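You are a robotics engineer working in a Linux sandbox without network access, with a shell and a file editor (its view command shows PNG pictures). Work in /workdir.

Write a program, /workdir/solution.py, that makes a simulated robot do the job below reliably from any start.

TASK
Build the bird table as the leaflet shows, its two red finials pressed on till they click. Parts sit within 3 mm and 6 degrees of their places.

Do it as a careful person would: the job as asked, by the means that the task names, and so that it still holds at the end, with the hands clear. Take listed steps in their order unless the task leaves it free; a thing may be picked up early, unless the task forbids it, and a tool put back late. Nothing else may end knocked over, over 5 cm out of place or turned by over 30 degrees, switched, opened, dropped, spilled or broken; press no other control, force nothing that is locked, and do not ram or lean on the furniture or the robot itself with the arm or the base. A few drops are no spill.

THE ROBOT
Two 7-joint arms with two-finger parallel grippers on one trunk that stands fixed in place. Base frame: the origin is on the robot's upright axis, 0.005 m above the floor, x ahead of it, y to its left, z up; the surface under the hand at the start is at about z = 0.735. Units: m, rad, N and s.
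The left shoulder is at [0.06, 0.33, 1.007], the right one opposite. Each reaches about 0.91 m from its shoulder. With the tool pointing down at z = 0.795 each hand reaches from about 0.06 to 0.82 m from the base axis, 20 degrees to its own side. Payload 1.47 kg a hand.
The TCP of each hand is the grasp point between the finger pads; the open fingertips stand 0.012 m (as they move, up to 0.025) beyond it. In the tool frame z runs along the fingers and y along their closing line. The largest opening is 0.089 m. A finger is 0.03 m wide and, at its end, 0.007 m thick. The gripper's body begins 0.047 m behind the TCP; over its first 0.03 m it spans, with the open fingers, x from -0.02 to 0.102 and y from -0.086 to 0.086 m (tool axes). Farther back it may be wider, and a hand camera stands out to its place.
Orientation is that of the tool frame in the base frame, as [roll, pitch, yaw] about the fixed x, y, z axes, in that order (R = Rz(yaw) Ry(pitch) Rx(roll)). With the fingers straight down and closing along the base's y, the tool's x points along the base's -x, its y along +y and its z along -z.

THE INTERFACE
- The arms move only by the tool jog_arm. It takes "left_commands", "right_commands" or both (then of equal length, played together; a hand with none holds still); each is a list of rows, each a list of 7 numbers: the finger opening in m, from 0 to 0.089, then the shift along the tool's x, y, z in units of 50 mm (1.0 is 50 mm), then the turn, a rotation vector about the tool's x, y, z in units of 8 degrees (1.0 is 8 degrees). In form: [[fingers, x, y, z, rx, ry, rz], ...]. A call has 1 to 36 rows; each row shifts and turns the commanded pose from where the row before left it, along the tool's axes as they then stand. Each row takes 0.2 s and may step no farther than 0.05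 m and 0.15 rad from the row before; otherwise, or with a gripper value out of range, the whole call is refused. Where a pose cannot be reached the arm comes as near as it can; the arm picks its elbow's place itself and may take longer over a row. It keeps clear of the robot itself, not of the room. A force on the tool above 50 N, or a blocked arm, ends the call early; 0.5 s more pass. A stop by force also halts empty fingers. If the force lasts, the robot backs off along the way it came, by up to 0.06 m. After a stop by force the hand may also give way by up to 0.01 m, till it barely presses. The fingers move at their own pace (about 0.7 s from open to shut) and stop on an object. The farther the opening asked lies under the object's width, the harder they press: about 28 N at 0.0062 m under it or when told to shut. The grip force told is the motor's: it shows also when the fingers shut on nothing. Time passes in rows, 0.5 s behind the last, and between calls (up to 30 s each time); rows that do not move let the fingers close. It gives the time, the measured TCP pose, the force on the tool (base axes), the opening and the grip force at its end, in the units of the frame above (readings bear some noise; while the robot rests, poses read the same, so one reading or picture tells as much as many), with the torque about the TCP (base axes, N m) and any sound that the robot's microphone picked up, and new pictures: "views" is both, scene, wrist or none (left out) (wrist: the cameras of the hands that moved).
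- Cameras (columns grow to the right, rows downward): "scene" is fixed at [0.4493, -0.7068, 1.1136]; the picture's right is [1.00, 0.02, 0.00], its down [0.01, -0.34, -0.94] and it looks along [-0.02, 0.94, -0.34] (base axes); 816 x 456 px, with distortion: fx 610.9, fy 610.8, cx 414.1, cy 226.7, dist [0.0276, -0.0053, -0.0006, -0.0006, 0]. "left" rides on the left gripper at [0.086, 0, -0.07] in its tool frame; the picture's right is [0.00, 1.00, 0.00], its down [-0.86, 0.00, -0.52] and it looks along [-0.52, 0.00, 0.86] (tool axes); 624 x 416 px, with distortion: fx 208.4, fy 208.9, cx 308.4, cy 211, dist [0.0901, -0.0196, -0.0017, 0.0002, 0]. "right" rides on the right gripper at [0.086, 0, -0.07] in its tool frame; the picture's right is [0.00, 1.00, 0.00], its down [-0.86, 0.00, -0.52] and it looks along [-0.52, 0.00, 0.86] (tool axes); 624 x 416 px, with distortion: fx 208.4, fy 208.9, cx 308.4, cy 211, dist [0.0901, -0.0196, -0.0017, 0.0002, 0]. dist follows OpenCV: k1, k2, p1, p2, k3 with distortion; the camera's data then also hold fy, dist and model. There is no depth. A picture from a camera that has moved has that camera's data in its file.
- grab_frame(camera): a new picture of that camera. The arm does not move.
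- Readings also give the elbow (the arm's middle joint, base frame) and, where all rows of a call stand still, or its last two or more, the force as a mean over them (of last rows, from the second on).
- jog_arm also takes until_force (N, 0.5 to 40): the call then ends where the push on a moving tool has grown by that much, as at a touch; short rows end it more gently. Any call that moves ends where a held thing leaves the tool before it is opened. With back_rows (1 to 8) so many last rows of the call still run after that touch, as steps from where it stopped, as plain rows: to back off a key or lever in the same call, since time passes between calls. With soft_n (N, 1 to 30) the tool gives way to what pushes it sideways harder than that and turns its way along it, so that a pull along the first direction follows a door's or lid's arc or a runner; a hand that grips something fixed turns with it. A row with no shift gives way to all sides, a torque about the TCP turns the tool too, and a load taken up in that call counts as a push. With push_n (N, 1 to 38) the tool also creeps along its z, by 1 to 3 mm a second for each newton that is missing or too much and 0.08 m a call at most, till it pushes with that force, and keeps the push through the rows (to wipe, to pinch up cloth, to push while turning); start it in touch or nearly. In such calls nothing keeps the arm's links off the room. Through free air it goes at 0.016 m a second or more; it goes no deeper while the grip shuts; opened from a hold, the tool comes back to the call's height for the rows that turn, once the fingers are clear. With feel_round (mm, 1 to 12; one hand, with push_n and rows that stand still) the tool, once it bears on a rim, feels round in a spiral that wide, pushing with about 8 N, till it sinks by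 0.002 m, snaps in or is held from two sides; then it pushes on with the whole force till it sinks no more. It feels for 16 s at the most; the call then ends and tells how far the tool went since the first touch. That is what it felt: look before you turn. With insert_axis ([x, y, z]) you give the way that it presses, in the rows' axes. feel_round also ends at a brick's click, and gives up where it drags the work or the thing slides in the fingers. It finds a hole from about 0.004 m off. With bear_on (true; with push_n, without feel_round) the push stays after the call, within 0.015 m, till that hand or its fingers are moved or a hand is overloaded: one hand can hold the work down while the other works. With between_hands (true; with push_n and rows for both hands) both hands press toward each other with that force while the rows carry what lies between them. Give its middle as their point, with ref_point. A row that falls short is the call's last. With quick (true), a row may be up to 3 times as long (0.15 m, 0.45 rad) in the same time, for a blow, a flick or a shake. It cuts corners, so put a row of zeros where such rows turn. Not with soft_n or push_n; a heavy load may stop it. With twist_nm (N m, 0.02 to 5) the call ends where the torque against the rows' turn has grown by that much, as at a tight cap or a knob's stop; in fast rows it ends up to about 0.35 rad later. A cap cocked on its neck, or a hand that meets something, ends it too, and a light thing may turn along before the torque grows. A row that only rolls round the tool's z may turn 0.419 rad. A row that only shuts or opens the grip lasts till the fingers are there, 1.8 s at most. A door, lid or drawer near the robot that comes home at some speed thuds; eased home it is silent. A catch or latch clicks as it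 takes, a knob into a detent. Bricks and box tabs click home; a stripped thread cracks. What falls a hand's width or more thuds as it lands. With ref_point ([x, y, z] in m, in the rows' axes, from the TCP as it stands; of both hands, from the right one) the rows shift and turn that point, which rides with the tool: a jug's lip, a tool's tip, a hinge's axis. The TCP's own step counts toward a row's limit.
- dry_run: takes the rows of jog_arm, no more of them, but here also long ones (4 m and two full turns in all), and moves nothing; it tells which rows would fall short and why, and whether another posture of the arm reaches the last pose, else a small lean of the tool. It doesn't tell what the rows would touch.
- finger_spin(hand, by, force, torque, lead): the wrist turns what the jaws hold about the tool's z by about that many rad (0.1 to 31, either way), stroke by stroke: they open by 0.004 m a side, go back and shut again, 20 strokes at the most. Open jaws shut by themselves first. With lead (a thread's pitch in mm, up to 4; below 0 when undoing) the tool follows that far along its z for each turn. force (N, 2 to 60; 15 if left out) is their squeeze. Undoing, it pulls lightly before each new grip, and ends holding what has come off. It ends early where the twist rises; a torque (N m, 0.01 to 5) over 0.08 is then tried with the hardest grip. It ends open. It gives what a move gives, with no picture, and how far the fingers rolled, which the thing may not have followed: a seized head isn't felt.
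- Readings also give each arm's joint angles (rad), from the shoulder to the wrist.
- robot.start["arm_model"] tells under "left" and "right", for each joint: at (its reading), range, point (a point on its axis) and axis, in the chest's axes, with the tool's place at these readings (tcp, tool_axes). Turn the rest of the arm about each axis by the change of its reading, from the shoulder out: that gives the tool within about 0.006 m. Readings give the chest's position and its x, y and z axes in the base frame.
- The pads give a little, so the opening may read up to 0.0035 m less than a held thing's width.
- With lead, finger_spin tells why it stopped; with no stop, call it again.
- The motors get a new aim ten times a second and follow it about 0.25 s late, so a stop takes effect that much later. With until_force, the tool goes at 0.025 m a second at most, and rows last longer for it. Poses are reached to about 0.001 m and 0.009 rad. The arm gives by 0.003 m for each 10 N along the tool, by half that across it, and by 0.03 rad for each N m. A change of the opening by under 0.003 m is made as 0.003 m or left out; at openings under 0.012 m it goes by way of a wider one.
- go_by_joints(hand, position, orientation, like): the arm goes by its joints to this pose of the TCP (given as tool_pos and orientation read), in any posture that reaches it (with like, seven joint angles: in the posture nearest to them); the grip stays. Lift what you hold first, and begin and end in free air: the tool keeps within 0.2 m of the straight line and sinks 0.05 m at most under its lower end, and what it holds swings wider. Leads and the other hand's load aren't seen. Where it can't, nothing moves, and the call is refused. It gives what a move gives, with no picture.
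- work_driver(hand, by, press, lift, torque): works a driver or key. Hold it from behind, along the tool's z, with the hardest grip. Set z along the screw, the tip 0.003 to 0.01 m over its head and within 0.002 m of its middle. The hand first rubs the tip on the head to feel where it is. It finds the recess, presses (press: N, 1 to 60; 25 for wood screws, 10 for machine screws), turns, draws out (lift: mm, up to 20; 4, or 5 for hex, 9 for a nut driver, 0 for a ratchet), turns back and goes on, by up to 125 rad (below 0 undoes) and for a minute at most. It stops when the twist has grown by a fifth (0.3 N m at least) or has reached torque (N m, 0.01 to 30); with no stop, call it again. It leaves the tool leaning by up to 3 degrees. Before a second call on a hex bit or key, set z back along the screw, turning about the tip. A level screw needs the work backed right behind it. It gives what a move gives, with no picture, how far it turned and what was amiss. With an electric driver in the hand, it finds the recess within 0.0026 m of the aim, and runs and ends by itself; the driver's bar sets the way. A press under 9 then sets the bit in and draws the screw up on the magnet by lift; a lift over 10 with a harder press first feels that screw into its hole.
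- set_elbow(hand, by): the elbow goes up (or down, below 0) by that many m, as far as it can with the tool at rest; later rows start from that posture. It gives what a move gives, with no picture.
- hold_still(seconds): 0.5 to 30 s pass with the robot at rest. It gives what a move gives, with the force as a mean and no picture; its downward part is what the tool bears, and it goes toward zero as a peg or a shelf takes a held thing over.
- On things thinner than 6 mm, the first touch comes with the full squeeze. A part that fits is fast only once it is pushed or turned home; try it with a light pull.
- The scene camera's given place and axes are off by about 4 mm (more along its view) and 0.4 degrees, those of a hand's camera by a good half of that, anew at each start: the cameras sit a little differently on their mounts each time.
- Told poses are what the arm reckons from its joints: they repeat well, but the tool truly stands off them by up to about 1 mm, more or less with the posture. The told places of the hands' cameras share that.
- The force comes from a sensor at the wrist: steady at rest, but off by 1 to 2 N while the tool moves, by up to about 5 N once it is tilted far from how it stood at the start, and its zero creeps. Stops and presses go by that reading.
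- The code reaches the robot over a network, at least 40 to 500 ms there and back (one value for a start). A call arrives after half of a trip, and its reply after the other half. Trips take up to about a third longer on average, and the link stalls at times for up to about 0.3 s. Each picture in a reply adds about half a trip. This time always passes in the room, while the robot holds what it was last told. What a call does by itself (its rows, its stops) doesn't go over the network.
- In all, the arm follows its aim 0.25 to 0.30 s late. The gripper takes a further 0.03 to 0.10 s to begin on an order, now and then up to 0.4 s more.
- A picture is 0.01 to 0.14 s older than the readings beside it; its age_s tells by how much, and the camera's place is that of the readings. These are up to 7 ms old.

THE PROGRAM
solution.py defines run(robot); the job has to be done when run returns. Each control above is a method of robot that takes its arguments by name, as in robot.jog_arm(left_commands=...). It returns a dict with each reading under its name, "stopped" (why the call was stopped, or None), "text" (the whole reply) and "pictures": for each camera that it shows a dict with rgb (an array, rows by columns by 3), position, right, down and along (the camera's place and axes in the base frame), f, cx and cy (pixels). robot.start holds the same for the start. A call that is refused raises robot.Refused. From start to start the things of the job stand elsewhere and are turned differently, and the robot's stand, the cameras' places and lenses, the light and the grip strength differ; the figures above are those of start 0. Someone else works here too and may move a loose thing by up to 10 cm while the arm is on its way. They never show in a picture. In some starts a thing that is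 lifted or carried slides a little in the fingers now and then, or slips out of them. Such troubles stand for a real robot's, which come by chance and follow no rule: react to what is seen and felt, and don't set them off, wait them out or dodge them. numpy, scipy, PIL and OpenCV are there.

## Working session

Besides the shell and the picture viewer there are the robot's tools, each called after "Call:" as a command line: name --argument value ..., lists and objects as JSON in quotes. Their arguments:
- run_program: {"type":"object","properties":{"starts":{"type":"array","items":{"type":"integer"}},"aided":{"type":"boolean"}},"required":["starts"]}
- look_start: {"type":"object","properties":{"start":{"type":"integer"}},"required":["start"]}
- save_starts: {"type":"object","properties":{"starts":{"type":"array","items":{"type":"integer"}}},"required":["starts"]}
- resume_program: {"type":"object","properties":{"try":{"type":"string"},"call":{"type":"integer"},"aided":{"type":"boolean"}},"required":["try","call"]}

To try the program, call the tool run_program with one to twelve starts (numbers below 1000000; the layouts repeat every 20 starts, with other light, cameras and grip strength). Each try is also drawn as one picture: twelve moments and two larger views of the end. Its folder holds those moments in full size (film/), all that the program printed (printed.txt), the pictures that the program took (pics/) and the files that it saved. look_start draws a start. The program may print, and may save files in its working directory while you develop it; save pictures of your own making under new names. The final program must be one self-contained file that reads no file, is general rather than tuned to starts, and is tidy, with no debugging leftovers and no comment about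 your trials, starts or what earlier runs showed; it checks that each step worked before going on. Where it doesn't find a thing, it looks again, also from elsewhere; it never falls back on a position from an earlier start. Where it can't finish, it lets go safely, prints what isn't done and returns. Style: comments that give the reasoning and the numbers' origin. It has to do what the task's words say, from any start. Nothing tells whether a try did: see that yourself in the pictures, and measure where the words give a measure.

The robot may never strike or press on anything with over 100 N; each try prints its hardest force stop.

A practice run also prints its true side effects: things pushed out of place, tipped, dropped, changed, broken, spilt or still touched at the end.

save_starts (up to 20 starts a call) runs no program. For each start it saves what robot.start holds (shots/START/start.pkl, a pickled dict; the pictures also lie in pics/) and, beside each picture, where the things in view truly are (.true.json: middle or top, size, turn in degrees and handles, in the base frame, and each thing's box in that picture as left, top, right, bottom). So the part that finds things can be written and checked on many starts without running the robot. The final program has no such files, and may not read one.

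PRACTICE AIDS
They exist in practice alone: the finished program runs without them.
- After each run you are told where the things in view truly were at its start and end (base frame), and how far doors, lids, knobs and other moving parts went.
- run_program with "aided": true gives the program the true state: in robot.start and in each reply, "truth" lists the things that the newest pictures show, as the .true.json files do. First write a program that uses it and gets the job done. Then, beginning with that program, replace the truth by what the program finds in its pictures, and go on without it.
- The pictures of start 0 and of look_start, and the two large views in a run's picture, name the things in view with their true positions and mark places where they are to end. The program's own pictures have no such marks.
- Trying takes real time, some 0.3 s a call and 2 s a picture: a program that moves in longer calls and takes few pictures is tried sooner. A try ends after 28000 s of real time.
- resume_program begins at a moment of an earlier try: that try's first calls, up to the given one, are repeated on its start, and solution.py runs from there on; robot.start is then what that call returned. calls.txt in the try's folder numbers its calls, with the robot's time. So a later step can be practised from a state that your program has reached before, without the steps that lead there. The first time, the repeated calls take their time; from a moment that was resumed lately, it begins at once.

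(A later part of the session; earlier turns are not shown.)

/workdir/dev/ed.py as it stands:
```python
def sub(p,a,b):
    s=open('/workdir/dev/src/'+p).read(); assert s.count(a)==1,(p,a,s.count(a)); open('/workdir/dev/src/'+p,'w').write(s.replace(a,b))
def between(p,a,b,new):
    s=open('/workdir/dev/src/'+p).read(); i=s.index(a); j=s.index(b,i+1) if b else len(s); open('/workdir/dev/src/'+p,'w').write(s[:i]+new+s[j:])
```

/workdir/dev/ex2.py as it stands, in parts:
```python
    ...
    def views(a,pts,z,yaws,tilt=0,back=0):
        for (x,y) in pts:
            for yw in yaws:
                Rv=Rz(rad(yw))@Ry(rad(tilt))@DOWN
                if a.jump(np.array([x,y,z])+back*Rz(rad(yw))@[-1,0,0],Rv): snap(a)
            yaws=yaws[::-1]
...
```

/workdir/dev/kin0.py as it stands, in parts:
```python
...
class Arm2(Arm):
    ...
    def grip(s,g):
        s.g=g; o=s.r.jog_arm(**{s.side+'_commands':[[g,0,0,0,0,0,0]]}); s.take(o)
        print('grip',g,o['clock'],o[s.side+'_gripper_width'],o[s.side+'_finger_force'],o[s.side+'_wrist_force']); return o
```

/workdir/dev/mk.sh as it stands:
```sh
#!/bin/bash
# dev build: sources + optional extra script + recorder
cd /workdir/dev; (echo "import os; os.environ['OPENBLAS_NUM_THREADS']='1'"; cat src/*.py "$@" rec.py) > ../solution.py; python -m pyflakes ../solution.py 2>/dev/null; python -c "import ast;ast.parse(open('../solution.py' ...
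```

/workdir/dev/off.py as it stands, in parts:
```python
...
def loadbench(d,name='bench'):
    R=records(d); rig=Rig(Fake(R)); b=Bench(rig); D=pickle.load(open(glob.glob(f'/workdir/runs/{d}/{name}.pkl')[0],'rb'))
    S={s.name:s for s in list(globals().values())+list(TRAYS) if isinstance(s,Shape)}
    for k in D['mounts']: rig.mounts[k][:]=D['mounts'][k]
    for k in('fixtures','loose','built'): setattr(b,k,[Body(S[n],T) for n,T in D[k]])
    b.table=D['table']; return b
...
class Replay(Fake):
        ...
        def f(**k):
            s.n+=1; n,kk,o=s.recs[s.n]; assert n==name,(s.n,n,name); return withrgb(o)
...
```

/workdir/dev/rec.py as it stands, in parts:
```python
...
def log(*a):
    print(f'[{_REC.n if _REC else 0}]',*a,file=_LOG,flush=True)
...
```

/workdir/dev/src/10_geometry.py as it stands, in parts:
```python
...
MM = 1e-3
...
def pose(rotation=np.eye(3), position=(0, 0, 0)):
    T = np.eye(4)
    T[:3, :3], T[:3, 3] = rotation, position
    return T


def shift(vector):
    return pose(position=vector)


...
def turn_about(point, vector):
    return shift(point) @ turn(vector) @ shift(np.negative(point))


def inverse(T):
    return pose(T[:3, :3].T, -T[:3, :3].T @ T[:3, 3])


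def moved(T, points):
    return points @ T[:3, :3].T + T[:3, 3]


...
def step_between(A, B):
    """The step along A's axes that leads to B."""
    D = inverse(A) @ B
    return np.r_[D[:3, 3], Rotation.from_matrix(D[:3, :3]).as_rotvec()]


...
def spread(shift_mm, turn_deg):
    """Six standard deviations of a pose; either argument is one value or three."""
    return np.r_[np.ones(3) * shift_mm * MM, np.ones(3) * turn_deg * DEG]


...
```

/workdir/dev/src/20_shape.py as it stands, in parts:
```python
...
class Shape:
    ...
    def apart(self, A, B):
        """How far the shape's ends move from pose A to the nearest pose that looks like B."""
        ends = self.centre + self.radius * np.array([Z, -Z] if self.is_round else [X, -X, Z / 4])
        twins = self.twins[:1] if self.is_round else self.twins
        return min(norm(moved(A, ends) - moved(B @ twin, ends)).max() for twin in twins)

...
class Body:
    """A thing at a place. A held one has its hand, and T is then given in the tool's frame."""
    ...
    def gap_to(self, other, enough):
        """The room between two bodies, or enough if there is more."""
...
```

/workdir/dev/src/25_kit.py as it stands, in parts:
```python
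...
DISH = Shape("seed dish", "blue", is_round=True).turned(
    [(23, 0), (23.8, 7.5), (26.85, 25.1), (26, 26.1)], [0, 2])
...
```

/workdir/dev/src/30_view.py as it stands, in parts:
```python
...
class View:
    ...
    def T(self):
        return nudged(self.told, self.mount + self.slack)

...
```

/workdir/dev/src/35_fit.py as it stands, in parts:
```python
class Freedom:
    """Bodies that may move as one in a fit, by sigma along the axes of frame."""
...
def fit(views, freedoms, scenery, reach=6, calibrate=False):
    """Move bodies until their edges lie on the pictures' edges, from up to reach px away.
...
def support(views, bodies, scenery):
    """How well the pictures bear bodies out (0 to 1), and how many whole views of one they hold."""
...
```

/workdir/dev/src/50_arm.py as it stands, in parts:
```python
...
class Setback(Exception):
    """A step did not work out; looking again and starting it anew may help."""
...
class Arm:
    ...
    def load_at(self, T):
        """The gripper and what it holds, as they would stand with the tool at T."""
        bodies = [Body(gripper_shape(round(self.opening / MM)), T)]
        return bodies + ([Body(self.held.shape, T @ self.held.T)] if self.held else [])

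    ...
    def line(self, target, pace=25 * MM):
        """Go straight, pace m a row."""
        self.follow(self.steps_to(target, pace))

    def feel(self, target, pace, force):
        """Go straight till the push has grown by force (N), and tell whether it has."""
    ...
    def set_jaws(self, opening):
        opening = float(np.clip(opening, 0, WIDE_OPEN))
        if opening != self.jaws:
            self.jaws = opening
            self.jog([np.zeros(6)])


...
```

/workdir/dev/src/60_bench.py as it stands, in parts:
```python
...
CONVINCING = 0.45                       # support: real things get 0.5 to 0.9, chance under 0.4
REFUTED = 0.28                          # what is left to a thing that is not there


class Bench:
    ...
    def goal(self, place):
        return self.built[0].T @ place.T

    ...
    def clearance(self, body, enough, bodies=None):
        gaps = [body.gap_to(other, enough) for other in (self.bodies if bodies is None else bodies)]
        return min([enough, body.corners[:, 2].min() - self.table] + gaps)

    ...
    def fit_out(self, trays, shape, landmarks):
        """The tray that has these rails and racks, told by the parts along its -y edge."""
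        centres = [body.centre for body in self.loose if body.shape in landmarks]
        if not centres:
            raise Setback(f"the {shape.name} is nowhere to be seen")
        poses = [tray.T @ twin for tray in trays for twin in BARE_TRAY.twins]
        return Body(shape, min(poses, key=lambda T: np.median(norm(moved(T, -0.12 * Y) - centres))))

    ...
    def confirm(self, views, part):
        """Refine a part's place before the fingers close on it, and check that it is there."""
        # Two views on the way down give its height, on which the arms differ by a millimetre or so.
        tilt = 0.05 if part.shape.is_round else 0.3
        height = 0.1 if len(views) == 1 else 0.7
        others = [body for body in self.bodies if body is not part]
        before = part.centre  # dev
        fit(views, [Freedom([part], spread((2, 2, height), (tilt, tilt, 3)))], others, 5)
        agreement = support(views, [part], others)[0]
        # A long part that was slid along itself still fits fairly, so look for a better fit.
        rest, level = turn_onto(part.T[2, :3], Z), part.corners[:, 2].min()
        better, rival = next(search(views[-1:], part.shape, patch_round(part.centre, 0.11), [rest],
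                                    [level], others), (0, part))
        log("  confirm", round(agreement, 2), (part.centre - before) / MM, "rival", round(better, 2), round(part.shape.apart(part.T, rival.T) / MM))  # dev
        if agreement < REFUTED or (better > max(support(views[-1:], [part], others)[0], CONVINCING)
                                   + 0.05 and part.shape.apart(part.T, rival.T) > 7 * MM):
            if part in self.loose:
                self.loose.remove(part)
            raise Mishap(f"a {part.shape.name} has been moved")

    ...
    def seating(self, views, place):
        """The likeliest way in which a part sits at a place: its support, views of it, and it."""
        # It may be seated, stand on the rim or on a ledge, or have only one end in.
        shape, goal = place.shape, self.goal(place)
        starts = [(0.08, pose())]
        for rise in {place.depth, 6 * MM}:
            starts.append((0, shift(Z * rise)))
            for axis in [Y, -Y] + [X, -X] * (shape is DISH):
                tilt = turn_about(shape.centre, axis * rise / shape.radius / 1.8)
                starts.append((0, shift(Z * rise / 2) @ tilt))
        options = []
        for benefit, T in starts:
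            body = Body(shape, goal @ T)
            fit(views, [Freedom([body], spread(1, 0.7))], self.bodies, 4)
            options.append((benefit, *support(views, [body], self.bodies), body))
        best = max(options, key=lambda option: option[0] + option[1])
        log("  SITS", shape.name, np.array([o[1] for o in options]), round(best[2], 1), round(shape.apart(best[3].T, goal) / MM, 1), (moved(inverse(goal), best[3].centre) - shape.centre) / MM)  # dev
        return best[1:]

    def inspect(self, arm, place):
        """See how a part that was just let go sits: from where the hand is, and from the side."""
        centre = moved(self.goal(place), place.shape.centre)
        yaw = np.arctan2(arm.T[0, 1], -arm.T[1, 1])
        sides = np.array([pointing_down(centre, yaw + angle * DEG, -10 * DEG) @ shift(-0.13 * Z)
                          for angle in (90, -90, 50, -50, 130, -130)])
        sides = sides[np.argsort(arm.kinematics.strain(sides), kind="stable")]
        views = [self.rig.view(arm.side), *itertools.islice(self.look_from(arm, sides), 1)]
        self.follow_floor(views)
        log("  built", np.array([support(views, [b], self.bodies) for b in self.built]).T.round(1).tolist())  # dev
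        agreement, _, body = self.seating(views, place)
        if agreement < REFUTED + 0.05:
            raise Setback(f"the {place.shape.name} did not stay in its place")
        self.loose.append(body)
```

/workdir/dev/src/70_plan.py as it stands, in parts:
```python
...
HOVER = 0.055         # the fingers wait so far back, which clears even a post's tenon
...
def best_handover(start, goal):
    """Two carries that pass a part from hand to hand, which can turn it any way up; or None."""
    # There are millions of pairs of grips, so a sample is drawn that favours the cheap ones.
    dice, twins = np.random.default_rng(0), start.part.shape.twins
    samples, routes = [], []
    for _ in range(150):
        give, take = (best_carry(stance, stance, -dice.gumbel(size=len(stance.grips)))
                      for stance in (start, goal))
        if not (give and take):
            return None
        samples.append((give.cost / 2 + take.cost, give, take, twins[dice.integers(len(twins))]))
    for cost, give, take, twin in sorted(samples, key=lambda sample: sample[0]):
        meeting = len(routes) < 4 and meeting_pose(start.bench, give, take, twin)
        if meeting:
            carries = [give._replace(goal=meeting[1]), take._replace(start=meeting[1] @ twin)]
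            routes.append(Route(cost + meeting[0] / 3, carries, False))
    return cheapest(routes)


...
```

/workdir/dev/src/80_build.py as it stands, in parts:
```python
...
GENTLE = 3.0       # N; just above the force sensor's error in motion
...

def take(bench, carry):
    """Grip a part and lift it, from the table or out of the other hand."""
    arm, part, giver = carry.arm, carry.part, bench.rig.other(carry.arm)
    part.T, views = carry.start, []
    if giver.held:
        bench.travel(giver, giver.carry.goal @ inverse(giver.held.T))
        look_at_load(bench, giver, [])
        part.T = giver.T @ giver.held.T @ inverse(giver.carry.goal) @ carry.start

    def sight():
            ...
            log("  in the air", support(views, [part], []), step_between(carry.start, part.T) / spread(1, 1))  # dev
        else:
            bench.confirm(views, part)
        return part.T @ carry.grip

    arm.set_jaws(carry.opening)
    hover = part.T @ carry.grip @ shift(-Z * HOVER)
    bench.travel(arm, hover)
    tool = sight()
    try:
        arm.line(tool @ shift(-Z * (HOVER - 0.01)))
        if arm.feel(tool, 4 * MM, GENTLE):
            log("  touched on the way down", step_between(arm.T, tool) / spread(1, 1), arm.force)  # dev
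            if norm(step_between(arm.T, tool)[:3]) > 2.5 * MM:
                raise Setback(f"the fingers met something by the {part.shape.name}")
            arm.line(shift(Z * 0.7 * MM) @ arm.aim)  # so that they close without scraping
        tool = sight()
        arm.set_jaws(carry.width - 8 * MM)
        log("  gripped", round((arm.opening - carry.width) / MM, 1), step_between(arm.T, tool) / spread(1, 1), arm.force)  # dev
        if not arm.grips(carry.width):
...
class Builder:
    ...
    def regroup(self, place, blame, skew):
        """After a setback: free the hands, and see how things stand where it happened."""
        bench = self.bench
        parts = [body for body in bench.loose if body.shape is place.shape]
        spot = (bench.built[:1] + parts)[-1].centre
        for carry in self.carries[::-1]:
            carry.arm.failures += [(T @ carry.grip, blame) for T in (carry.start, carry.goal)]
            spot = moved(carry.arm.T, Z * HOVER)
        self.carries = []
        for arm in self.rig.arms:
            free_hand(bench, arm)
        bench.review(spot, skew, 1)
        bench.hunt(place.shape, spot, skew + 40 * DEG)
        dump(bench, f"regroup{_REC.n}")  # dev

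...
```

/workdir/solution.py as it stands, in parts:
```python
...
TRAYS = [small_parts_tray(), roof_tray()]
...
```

```bash
cd /workdir/dev && cat > /tmp/e2.py <<'E'
import sys; sys.path.insert(0,'/workdir/dev')
from ed import *
sub('80_build.py','''def take(bench, carry):
''','''def reach_round(bench, arm, part, tool):
    """Bring the open fingers round a part.

    Where their tips come close to what it lies on, they feel for that, which corrects the part's
    height: the pictures may be 3 mm off in it, and a low part is squeezed out of a shallow grip.
    """
    others = [body for body in bench.bodies if body is not part]
    room = next((way for way in np.arange(1, 17) * MM / 4 if bench.clearance(
        arm.load_at(shift(-Z * way) @ tool)[0], MM, others) < 0), None)
    arm.line(tool @ shift(-Z * (HOVER - 0.01)))
    if (arm.feel(tool, 4 * MM, GENTLE)
            or room and arm.feel(shift(-Z * (room + 4 * MM)) @ tool, 1 * MM, GENTLE)):
        error = arm.T[2, 3] - tool[2, 3] + (room or np.inf)
        log("  touched", step_between(arm.T, tool) / spread(1, 1), "room", room and room / MM, "error", round(error / MM, 1))  # dev
        if error > 4 * MM:
            raise Setback(f"the fingers met something by the {part.shape.name}")
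        part.T = shift(Z * error) @ part.T
        tool = shift(Z * error) @ tool
    if room:
        arm.line(tool)


def take(bench, carry):
''')
between('80_build.py','''        arm.line(tool @ shift(-Z * (HOVER - 0.01)))
        if arm.feel(tool, 4 * MM, GENTLE):''','''        tool = sight()
        arm.set_jaws(carry.width''','''        reach_round(bench, arm, part, tool)
''')
sub('80_build.py','''            carry.arm.failures += [(T @ carry.grip, blame) for T in (carry.start, carry.goal)]''','''            failed = carry.goal if carry.arm.held else carry.start
            carry.arm.failures.append((failed @ carry.grip, blame))''')
sub('70_plan.py','''    dice, twins = np.random.default_rng(0), start.part.shape.twins
''','''    dice, twins = np.random.default_rng(len(goal.arm.failures)), start.part.shape.twins
''')
between('60_bench.py','''        if agreement < REFUTED or (better''','''            if part in self.loose:''','''        slid = (better > max(support(views[-1:], [part], others)[0], CONVINCING) + 0.05
                and part.shape.apart(part.T, rival.T) > 7 * MM and part.gap_to(rival, MM) < MM)
        if slid or agreement < REFUTED:
''')
E
python /tmp/e2.py; grep -h " floor \[" ../runs/017_start76/log.txt | tr -s ' ' | awk '{print $1,$(NF-1),$NF}' | tr '\n' ';'; echo; grep -h "FLOOR SEARCH" ../runs/017_*/log.txt | cut -c1-100; grep -h "SITS" ../runs/017_start7[346]/log.txt | tr -s ' ' | cut -c1-140
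```

```text
[13] 1.6 37.03];[44] 0.86 0.8;[46] 0.91 0.7;[66] 0.8 1.6;[78] 0.84 1.1;[80] 0.88 0.8;[94] 0.82 3.3;[106] 0.83 1.7;[108] 0.83 1.6;[122] 0.77 4.2;[134] 0.8 2.1;[136] 0.78 2.0;[144] 0.71 5.3;[157] 0.73 2.7;[159] 0.74 2.4;[173] 0.72 6.5;[185] 0.74 3.1;[187] 0.77 3.1;[195] 0.71 8.3;[209] 0.78 3.5;[211] 0.76 3.4;[222] 0.68 8.9;[235] 0.63 4.4;[237] 0.63 4.3;[246] 0.63 10.5;[260] 0.79 5.3;[262] 0.77 4.9;[270] 0.7 10.7;[283] 0.7 3.3;[285] 0.72 2.9;[293] 0.64 12.5;[306] 0.75 5.4;[308] 0.75 5.4;[316] 0.55 16.9;[334] 0.72 13.6;[357] 0.69 5.7;[359] 0.7 5.7;[367] 0.58 16.3;[380] 0.7 5.9;[382] 0.68 5.5;[390] 0.52 13.0;[402] 0.72 5.8;[404] 0.71 5.5;[412] 0.58 16.1;[424] 0.69 3.8;[426] 0.68 3.8;[438] 0.54 15.4;[450] 0.63 3.3;[452] 0.64 3.4;[460] 0.33 13.0;[472] 0.75 3.0;[474] 0.78 2.2;[482] 0.39 11.9;[499] 0.76 2.6;[511] 0.74 1.3;[513] 0.71 1.4;[521] 0.54 5.8;[553] 0.71 2.0;[555] 0.68 1.8;[569] 0.67 5.3;[600] 0.72 3.2;[602] 0.7 3.3;[610] 0.68 7.0;
[741] FLOOR SEARCH floor [488.31 361.01 739.39] [ 0.1  -0.28 20.41]
[772] FLOOR SEARCH floor [488.49 360.75 738.96] [-0.63 -0.24 20.37]
[804] FLOOR SEARCH floor [488.55 360.58 738.92] [-0.59 -0.15 20.37]
[848] FLOOR SEARCH floor [488.59 360.41 739.1 ] [-0.7  -0.17 20.37]
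[54] SITS short slat [0.69 0.47 0.6 0.64 0.71 0.61 0.68] 1.6 1.1 [ 0.24 -0.4 -0.87]
[82] SITS short slat [0.67 0.47 0.55 0.52 0.68 0.63 0.61] 1.6 1.4 [-0.02 -0.07 -0.99]
[105] SITS long slat [0.73 0.51 0.63 0.5 0.46 0.75 0.73] 1.6 1.2 [ 0.15 -0.05 -0.71]
[123] SITS long slat [0.03 0.34 0.15 0.02 0.31 0.05 0.06] 1.0 7.9 [-0.01 0.18 7.78]
[123] SITS long slat [0.79 0.48 0.62 0.62 0.67 0.67 0.62] 0.8 1.2 [-0.63 -0.23 0.21]
[151] SITS long slat [0.76 0.46 0.76 0.74 0.76 0.76 0.75] 1.6 1.0 [-0.03 0.38 -0.68]
[174] SITS apple peg [0.65 0.27 0.33 0.29 0.64 0.61 0.63] 1.9 0.6 [-0.12 0.09 -0.56]
[196] SITS seed dish [0.82 0.83 0.71 0.56 0.67 0.62] 1.6 0.6 [0.02 0.17 0.24]
[223] SITS post [0.43 0.36 0.34 0.22 0.32 0.36 0.42] 1.9 0.7 [-0.17 -0.09 0.28]
[250] SITS post [0.56 0.32 0.39 0.25 0.39 0.56 0.56] 1.9 0.7 [-0.22 0.37 -0.02]
[274] SITS post [0.56 0.37 0.31 0.34 0.46 0.54 0.5 ] 2.0 0.5 [ 0.1 -0.35 -0.24]
[296] SITS post [0.6 0.37 0.25 0.34 0.6 0.59 0.6 ] 2.0 0.8 [ 0.46 -0.35 -0.08]
[316] SITS wall plate [0.11 0.09 0.13 0.05 0.09 0.1 0.14] 0.6 1.9 [-0.19 0.14 0.8 ]
[316] SITS wall plate [0.17 0.12 0.15 0.11 0.15 0.13 0.14] 1.7 0.7 [-0.16 -0.64 -0.05]
[338] SITS wall plate [0.75 0.21 0.28 0.36 0.75 0.74 0.75] 1.6 1.0 [-0.06 -0.27 -0.88]
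[360] SITS wall plate [0.79 0.19 0.37 0.34 0.78 0.78 0.79] 1.6 0.8 [ 0.05 0.12 -0.38]
[383] SITS gable [0.61 0.32 0.59 0.6 0.6 0.6 0.61] 2.0 0.9 [ 0.14 -0.22 -0.41]
[405] SITS gable [0.67 0.28 0.67 0.65 0.66 0.67 0.66] 2.0 1.4 [ 0.61 -0.73 -0.81]
[437] SITS ridge beam [0.71 0.27 0.32 0.4 0.7 0.72 0.7 ] 1.8 1.2 [ 0.28 0.24 -0.86]
[459] SITS roof panel [0.7 0.3 0.33 0.37 0.7 0.7 0.7 ] 1.9 0.4 [-0.11 -0.25 -0.01]
[481] SITS roof panel [0.69 0.25 0.35 0.31 0.69 0.69 0.69] 1.9 0.9 [ 0.18 -0.69 -0.11]
[503] SITS ridge cap [0.85 0.24 0.37 0.4 0.85 0.85 0.85] 1.8 1.3 [-0.06 0.47 -0.84]
[522] SITS finial [0. 0. 0. 0. 0. 0. 0.] 0.0 0.0 [ 0. -0. -0.]
[522] SITS finial [0. 0. 0. 0. 0. 0. 0.] 0.0 0.0 [0. 0. 0.]
[542] SITS finial [0. 0. 0. 0. 0. 0. 0.] 0.0 0.0 [0. 0. 0.]
[542] SITS finial [0. 0. 0. 0. 0. 0. 0.] 0.0 0.0 [0. 0. 0.]
[561] SITS finial [0. 0. 0. 0. 0. 0. 0.] 0.0 0.0 [-0. -0. 0.]
[561] SITS finial [0. 0. 0. 0. 0. 0. 0.] 0.0 0.0 [0. 0. 0.]
[581] SITS finial [0. 0. 0. 0. 0. 0. 0.] 0.0 0.0 [-0. 0. 0.]
[581] SITS finial [0. 0. 0. 0. 0. 0. 0.] 0.0 0.0 [ 0. -0. -0.]
[599] SITS finial [0. 0. 0. 0. 0. 0. 0.] 0.0 0.0 [0. 0. 0.]
[599] SITS finial [0. 0. 0. 0. 0. 0. 0.] 0.0 0.0 [-0. 0. 0.]
[631] SITS finial [0.74 0.35 0.42 0.28 0.75 0.53 0.5 ] 2.0 1.2 [ 0.15 -0.27 1.13]
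[657] SITS finial [0. 0. 0. 0. 0. 0. 0.] 0.0 0.0 [0. 0. 0.]
[657] SITS finial [0. 0. 0. 0. 0. 0. 0.] 0.0 0.0 [ 0. -0. -0.]
[673] SITS finial [0. 0. 0. 0. 0. 0. 0.] 0.0 0.0 [ 0. -0. -0.]
[673] SITS finial [0. 0. 0. 0. 0. 0. 0.] 0.0 0.0 [-0. 0. -0.]
[691] SITS finial [0. 0. 0. 0. 0. 0. 0.] 0.0 0.0 [ 0. 0. -0.]
[691] SITS finial [0.05 0.08 0.05 0.07 0.05 0.07 0.05] 0.7 2.0 [ 0.48 0.23 -1.96]
[709] SITS finial [0.39 0.14 0.31 0.12 0.36 0.37 0.41] 0.2 0.9 [-0.44 0.22 0.72]
[709] SITS finial [0. 0. 0. 0. 0. 0. 0.] 0.0 0.0 [0. 0. 0.]
[741] SITS finial [0. 0. 0. 0. 0. 0. 0.] 0.0 0.0 [0. 0. 0.]
[741] SITS finial [0. 0. 0. 0. 0. 0. 0.] 0.0 0.0 [-0. -0. 0.]
[772] SITS finial [0. 0. 0. 0. 0. 0. 0.] 0.0 0.0 [ 0. -0. -0.]
[772] SITS finial [0. 0. 0. 0. 0. 0. 0.] 0.0 0.0 [ 0. 0. -0.]
[804] SITS finial [0. 0. 0. 0. 0. 0. 0.] 0.0 0.0 [ 0. 0. -0.]
[804] SITS finial [0. 0. 0. 0. 0. 0. 0.] 0.0 0.0 [ 0. -0. -0.]
[824] SITS finial [0. 0. 0. 0. 0. 0. 0.] 0.0 0.0 [ 0. 0. -0.]
[824] SITS finial [0. 0. 0. 0. 0. 0. 0.] 0.0 0.0 [ 0. -0. -0.]
[848] SITS finial [0. 0. 0. 0. 0. 0. 0.] 0.0 0.0 [-0. 0. -0.]
[848] SITS finial [0. 0. 0. 0. 0. 0. 0.] 0.0 0.0 [ 0. -0. -0.]
[867] SITS finial [0. 0. 0. 0. 0. 0. 0.] 0.0 0.0 [-0. 0. -0.]
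[867] SITS finial [0. 0. 0. 0. 0. 0. 0.] 0.0 0.0 [ 0. -0. -0.]
[53] SITS short slat [0.75 0.45 0.66 0.66 0.73 0.69 0.75] 1.6 0.5 [ 0.01 -0.18 -0.41]
[76] SITS short slat [0.66 0.43 0.54 0.54 0.65 0.6 0.63] 1.6 0.4 [-0.15 0.2 -0.14]
[98] SITS long slat [0.77 0.42 0.76 0.64 0.76 0.76 0.77] 1.6 0.3 [ 0.12 0.07 -0.06]
[121] SITS long slat [0.72 0.4 0.64 0.52 0.4 0.69 0.71] 1.6 0.5 [ 0.04 -0.2 -0.16]
[145] SITS apple peg [0.72 0.23 0.27 0.26 0.72 0.71 0.71] 1.9 0.5 [ 0.16 0.19 -0.32]
[167] SITS seed dish [0.82 0.83 0.73 0.58 0.68 0.68] 1.6 1.1 [-0.49 -0.14 0.67]
[193] SITS post [0.56 0.39 0.23 0.16 0.54 0.58 0.55] 2.0 0.6 [-0.11 -0.42 0.24]
[218] SITS post [0.49 0.38 0.45 0.26 0.43 0.5 0.41] 1.9 0.4 [0.12 0.06 0.2 ]
[242] SITS post [0.55 0.37 0.34 0.45 0.44 0.54 0.55] 2.0 0.9 [-0.43 0.44 0.01]
[265] SITS post [0.4 0.32 0.21 0.32 0.36 0.35 0.41] 1.9 0.5 [ 0.05 -0.2 -0.19]
[289] SITS wall plate [0.84 0.16 0.33 0.32 0.83 0.84 0.84] 1.6 0.5 [-0.26 0.03 -0.13]
[311] SITS wall plate [0.77 0.12 0.23 0.33 0.77 0.76 0.77] 1.4 0.8 [ 0.33 0.28 -0.12]
[335] SITS gable [0.71 0.35 0.7 0.71 0.71 0.71 0.71] 2.0 0.5 [-0.28 -0.09 0.18]
[358] SITS gable [0.72 0.32 0.71 0.71 0.72 0.71 0.72] 2.0 1.1 [ 0.84 0.53 -0.39]
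[380] SITS ridge beam [0.66 0.25 0.36 0.32 0.66 0.66 0.66] 1.8 0.4 [-0.24 -0.12 -0.05]
[403] SITS roof panel [0.66 0.22 0.24 0.28 0.46 0.66 0.66] 1.8 0.7 [ 0.38 -0.11 -0. ]
[425] SITS roof panel [0.66 0.3 0.3 0.32 0.66 0.66 0.66] 1.9 0.7 [ 0.18 -0.56 -0.12]
[447] SITS ridge cap [0.83 0.22 0.37 0.48 0.84 0.84 0.84] 1.7 1.0 [ 0.66 -0.48 -0.19]
[504] SITS finial [0.75 0.36 0.32 0.45 0.75 0.55 0.57] 2.0 1.6 [ 0.32 -0.44 1.46]
[66] SITS short slat [0.74 0.55 0.56 0.63 0.53 0.7 0.67] 1.6 1.3 [ 0.09 -0.17 -1.14]
[94] SITS short slat [0.8 0.47 0.67 0.67 0.8 0.74 0.74] 1.6 0.9 [-0.19 0.45 -0.61]
[122] SITS long slat [0.82 0.5 0.7 0.7 0.6 0.82 0.82] 1.6 0.4 [ 0.22 0.06 -0.16]
[144] SITS long slat [0.83 0.54 0.63 0.6 0.5 0.82 0.82] 1.6 1.4 [ 0.05 -0.24 -0.97]
[173] SITS apple peg [0.63 0.27 0.22 0.21 0.63 0.64 0.62] 1.9 0.7 [ 0.42 0.27 -0.35]
[195] SITS seed dish [0.84 0.83 0.62 0.78 0.58 0.78] 1.6 1.5 [ 0.53 -0.92 0.29]
[222] SITS post [0.66 0.36 0.29 0.35 0.49 0.53 0.65] 1.9 0.5 [0.17 0.06 0.4 ]
[246] SITS post [0.63 0.41 0.34 0.38 0.43 0.62 0.62] 1.9 0.4 [-0.01 -0.09 0.26]
[270] SITS post [0.65 0.31 0.31 0.34 0.43 0.63 0.64] 2.0 0.4 [ 0.25 0.11 -0.04]
[293] SITS post [0.65 0.38 0.32 0.32 0.45 0.65 0.65] 1.9 0.8 [-0.13 0.41 -0.58]
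[316] SITS wall plate [0.86 0.18 0.36 0.35 0.85 0.86 0.85] 1.6 0.6 [-0.05 -0.06 -0.34]
[334] SITS wall plate [0.11 0.14 0.11 0.11 0.15 0.13 0.13] 0.5 4.3 [ 2.88 -1.35 -0.2 ]
[334] SITS wall plate [0.71 0.18 0.3 0.22 0.69 0.7 0.71] 1.2 1.1 [-0.75 -0.17 -0.2 ]
[367] SITS wall plate [0.84 0.17 0.34 0.37 0.84 0.84 0.85] 1.5 0.6 [ 0.24 0.29 -0.41]
[390] SITS gable [0.73 0.35 0.72 0.7 0.72 0.72 0.71] 2.0 0.7 [ 0.44 -0.32 0.01]
[412] SITS gable [0.69 0.35 0.7 0.66 0.68 0.69 0.67] 2.0 0.8 [-0.3 0.43 -0.43]
[438] SITS ridge beam [0.77 0.26 0.36 0.38 0.76 0.76 0.76] 1.8 0.9 [-0.05 -0.15 -0.37]
[460] SITS roof panel [0.71 0.26 0.37 0.34 0.71 0.71 0.71] 1.9 0.7 [-0.2 -0.5 0.12]
[482] SITS roof panel [0.73 0.32 0.35 0.69 0.73 0.73 0.73] 1.9 0.7 [-0.51 -0.35 0.27]
[499] SITS ridge cap [0. 0. 0. 0. 0. 0. 0.] 0.0 0.0 [ 0. -0. 0.]
[521] SITS ridge cap [0.75 0.1 0.29 0.34 0.74 0.74 0.75] 1.8 1.3 [ 0.07 -0.11 -0.76]
[569] SITS finial [0.78 0.39 0.25 0.47 0.77 0.56 0.55] 2.0 1.4 [ 0.3 -0.08 1.32]
[610] SITS finial [0.78 0.41 0.49 0.27 0.76 0.54 0.55] 2.0 1.5 [0.12 0.46 1.45]
```

```bash
cd /workdir/dev && cat > /tmp/e3.py <<'E'
import sys; sys.path.insert(0,'/workdir/dev')
from ed import *
between('60_bench.py','''        starts = [(0.08, pose())]''','''    def inspect(self''','''        starts = [(0, pose())]
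        for rise in {place.depth, 6 * MM}:
            starts.append((UNLIKELY, shift(Z * rise)))
            for axis in [Y, -Y] + [X, -X] * (shape is DISH):
                tilt = turn_about(shape.centre, axis * rise / shape.radius / 1.8)
                starts.append((UNLIKELY, shift(Z * rise / 2) @ tilt))
        options = []
        for handicap, T in starts:
            body = Body(shape, goal @ T)
            fit(views, [Freedom([body], spread(1, 0.7))], self.bodies, 4)
            agreement, shown = support(views, [body], self.bodies)
            options.append((agreement - handicap, shown, body))
        best = max(options, key=lambda option: option[0])  # dev
        if best[1] > 0.3: log("  SITS", shape.name, np.array([o[0] for o in options]), round(best[1], 1), round(shape.apart(best[2].T, goal) / MM, 1), (moved(inverse(goal), best[2].centre) - shape.centre) / MM)  # dev
        return max(options, key=lambda option: option[0])

''')
sub('60_bench.py','''REFUTED = 0.28                          # what is left to a thing that is not there
''','''REFUTED = 0.28                          # what is left to a thing that is not there
UNLIKELY = 0.08                         # how much better an odd pose must fit to be believed
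''')
E
python /tmp/e3.py; cat t13.py; ./mk.sh; python t13.py 017_start74 2>&1 | tail -8 | cut -c1-200
```

```text
# survey replay: t13.py run...
import os; os.environ['OPENBLAS_NUM_THREADS']='1'
import off
from off import *
def resurvey(d,verbose=False):
    L=[]; off.log=lambda *a: L.append(' '.join(map(str,a)))
    R=records(d); rig=Rig(Fake(R)); b=Bench(rig)
    ns=iter([n for n in range(1,45) if R[n][0]=='grab_frame'])
    view=Rig.view
    def nxt(*a):
        del rig.view; v=viewat(R,b,next(ns)); rig.view=nxt; V.append(v); return v
    V=[]; rig.view=nxt
    b.look_from=lambda arm,poses:[nxt() for _ in poses]
    t=time.time(); b.survey(0); del rig.view
    if verbose: print('\n'.join(L))
    print(d,'lack',[s.name for s in HOLDS if b.lacking(s)],round(time.time()-t),'s',[l[6:10] for l in L[:4]],L[-1],rss(),flush=True)
    return R,b,V
if __name__=='__main__':
    for d in sys.argv[1:]: resurvey(d,len(sys.argv)==2)
found 0 0.69 short slat [ 409.28 -350.92  766.3 ] [ 0.15  0.54 84.74]
found 0 0.65 apple peg [ 543.61 -417.48  788.51] [-0.   -0.01 -0.  ]
found 0 0.65 seed dish [ 473.81 -414.79  764.97] [-0.01  0.   -0.38]
found 0 0.67 finial [ 593.49 -407.89  760.55] [-110.74   82.06 -166.11]
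found 0 0.58 finial [ 647.25 -442.45  760.8 ] [-107.62   82.14 -165.04]
table 0.7413007102591106 {'scene': array([-0.46,  2.43, -5.3 , -0.53,  0.15, -0.12]), 'left': array([ 0.09,  0.68, -0.86,  0.16, -0.05,  0.05]), 'right': array([-0.14,  1.21, -0.25, -0.19,  0.2 ,  0.0
supports [0.64 0.64 0.85 0.61 0.86 0.87 0.68 0.67 0.65 0.66 0.62 0.6  0.8  0.82 0.8  0.71 0.68 0.68 0.7  0.7 ]
017_start74 lack [] 55 s ['0.58', '0.52', '0.5 ', '0.7 '] supports [0.64 0.64 0.85 0.61 0.86 0.87 0.68 0.67 0.65 0.66 0.62 0.6  0.8  0.82 0.8  0.71 0.68 0.68 0.7  0.7 ] ['273', '254', '201']
```

```bash
cd /workdir/dev && cat > /tmp/q.py <<'E'
import sys; sys.path.insert(0,'/workdir/dev')
from off import *
for d in sorted(glob.glob('/workdir/runs/01[27]_*')):
    d=os.path.basename(d)
    try: b=loadbench(d)
    except Exception as e: print(d,'none'); continue
    out=[]
    for k in TRAYS.items():
        t=b.fit_out(b.fixtures[:2],*k); old=[f for f in b.fixtures if f.shape is k[0]]
        out.append([round(float(np.abs(o.T-t.T).max()),2) for o in old])
    print(d,out)
E
python /tmp/q.py; tail -5 ../solution.py | cut -c1-100; grep -c "def drop" ../solution.py
```

```text
012_start60 [[0.0], [0.0]]
012_start62 [[0.0], [0.0]]
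012_start63 [[0.0], [0.0]]
012_start64 [[0.0], [0.0]]
012_start65 [[0.0], [0.0]]
012_start66 [[0.0], [0.0]]
012_start67 [[0.0], [0.0]]
012_start68 [[0.0], [0.0]]
012_start69 [[0.0], [0.0]]
012_start70 [[0.0], [0.0]]
012_start71 [[0.0], [0.0]]
012_start72 [[0.0], [0.0]]
017_start62 [[0.0], [0.0]]
017_start64 [[0.0], [0.0]]
017_start67 [[0.0], [0.0]]
017_start70 [[0.0], [0.0]]
017_start72 [[0.0], [0.0]]
017_start73 [[0.0], [0.0]]
017_start74 [[], [1.04, 0.0]]
017_start76 [[0.0], [0.0]]
    for k in D['mounts']: B.rig.mounts[k][:]=D['mounts'][k]
    for k in('fixtures','loose','built'): setattr(b,k,[Body(S[n],T) for n,T in D[k]])
    b.table=D['table']
    for a,(aim,jaws) in zip(B.rig.arms,D['aims']): a.read(now); a.aim,a.jaws=aim,jaws
    return B
0
```

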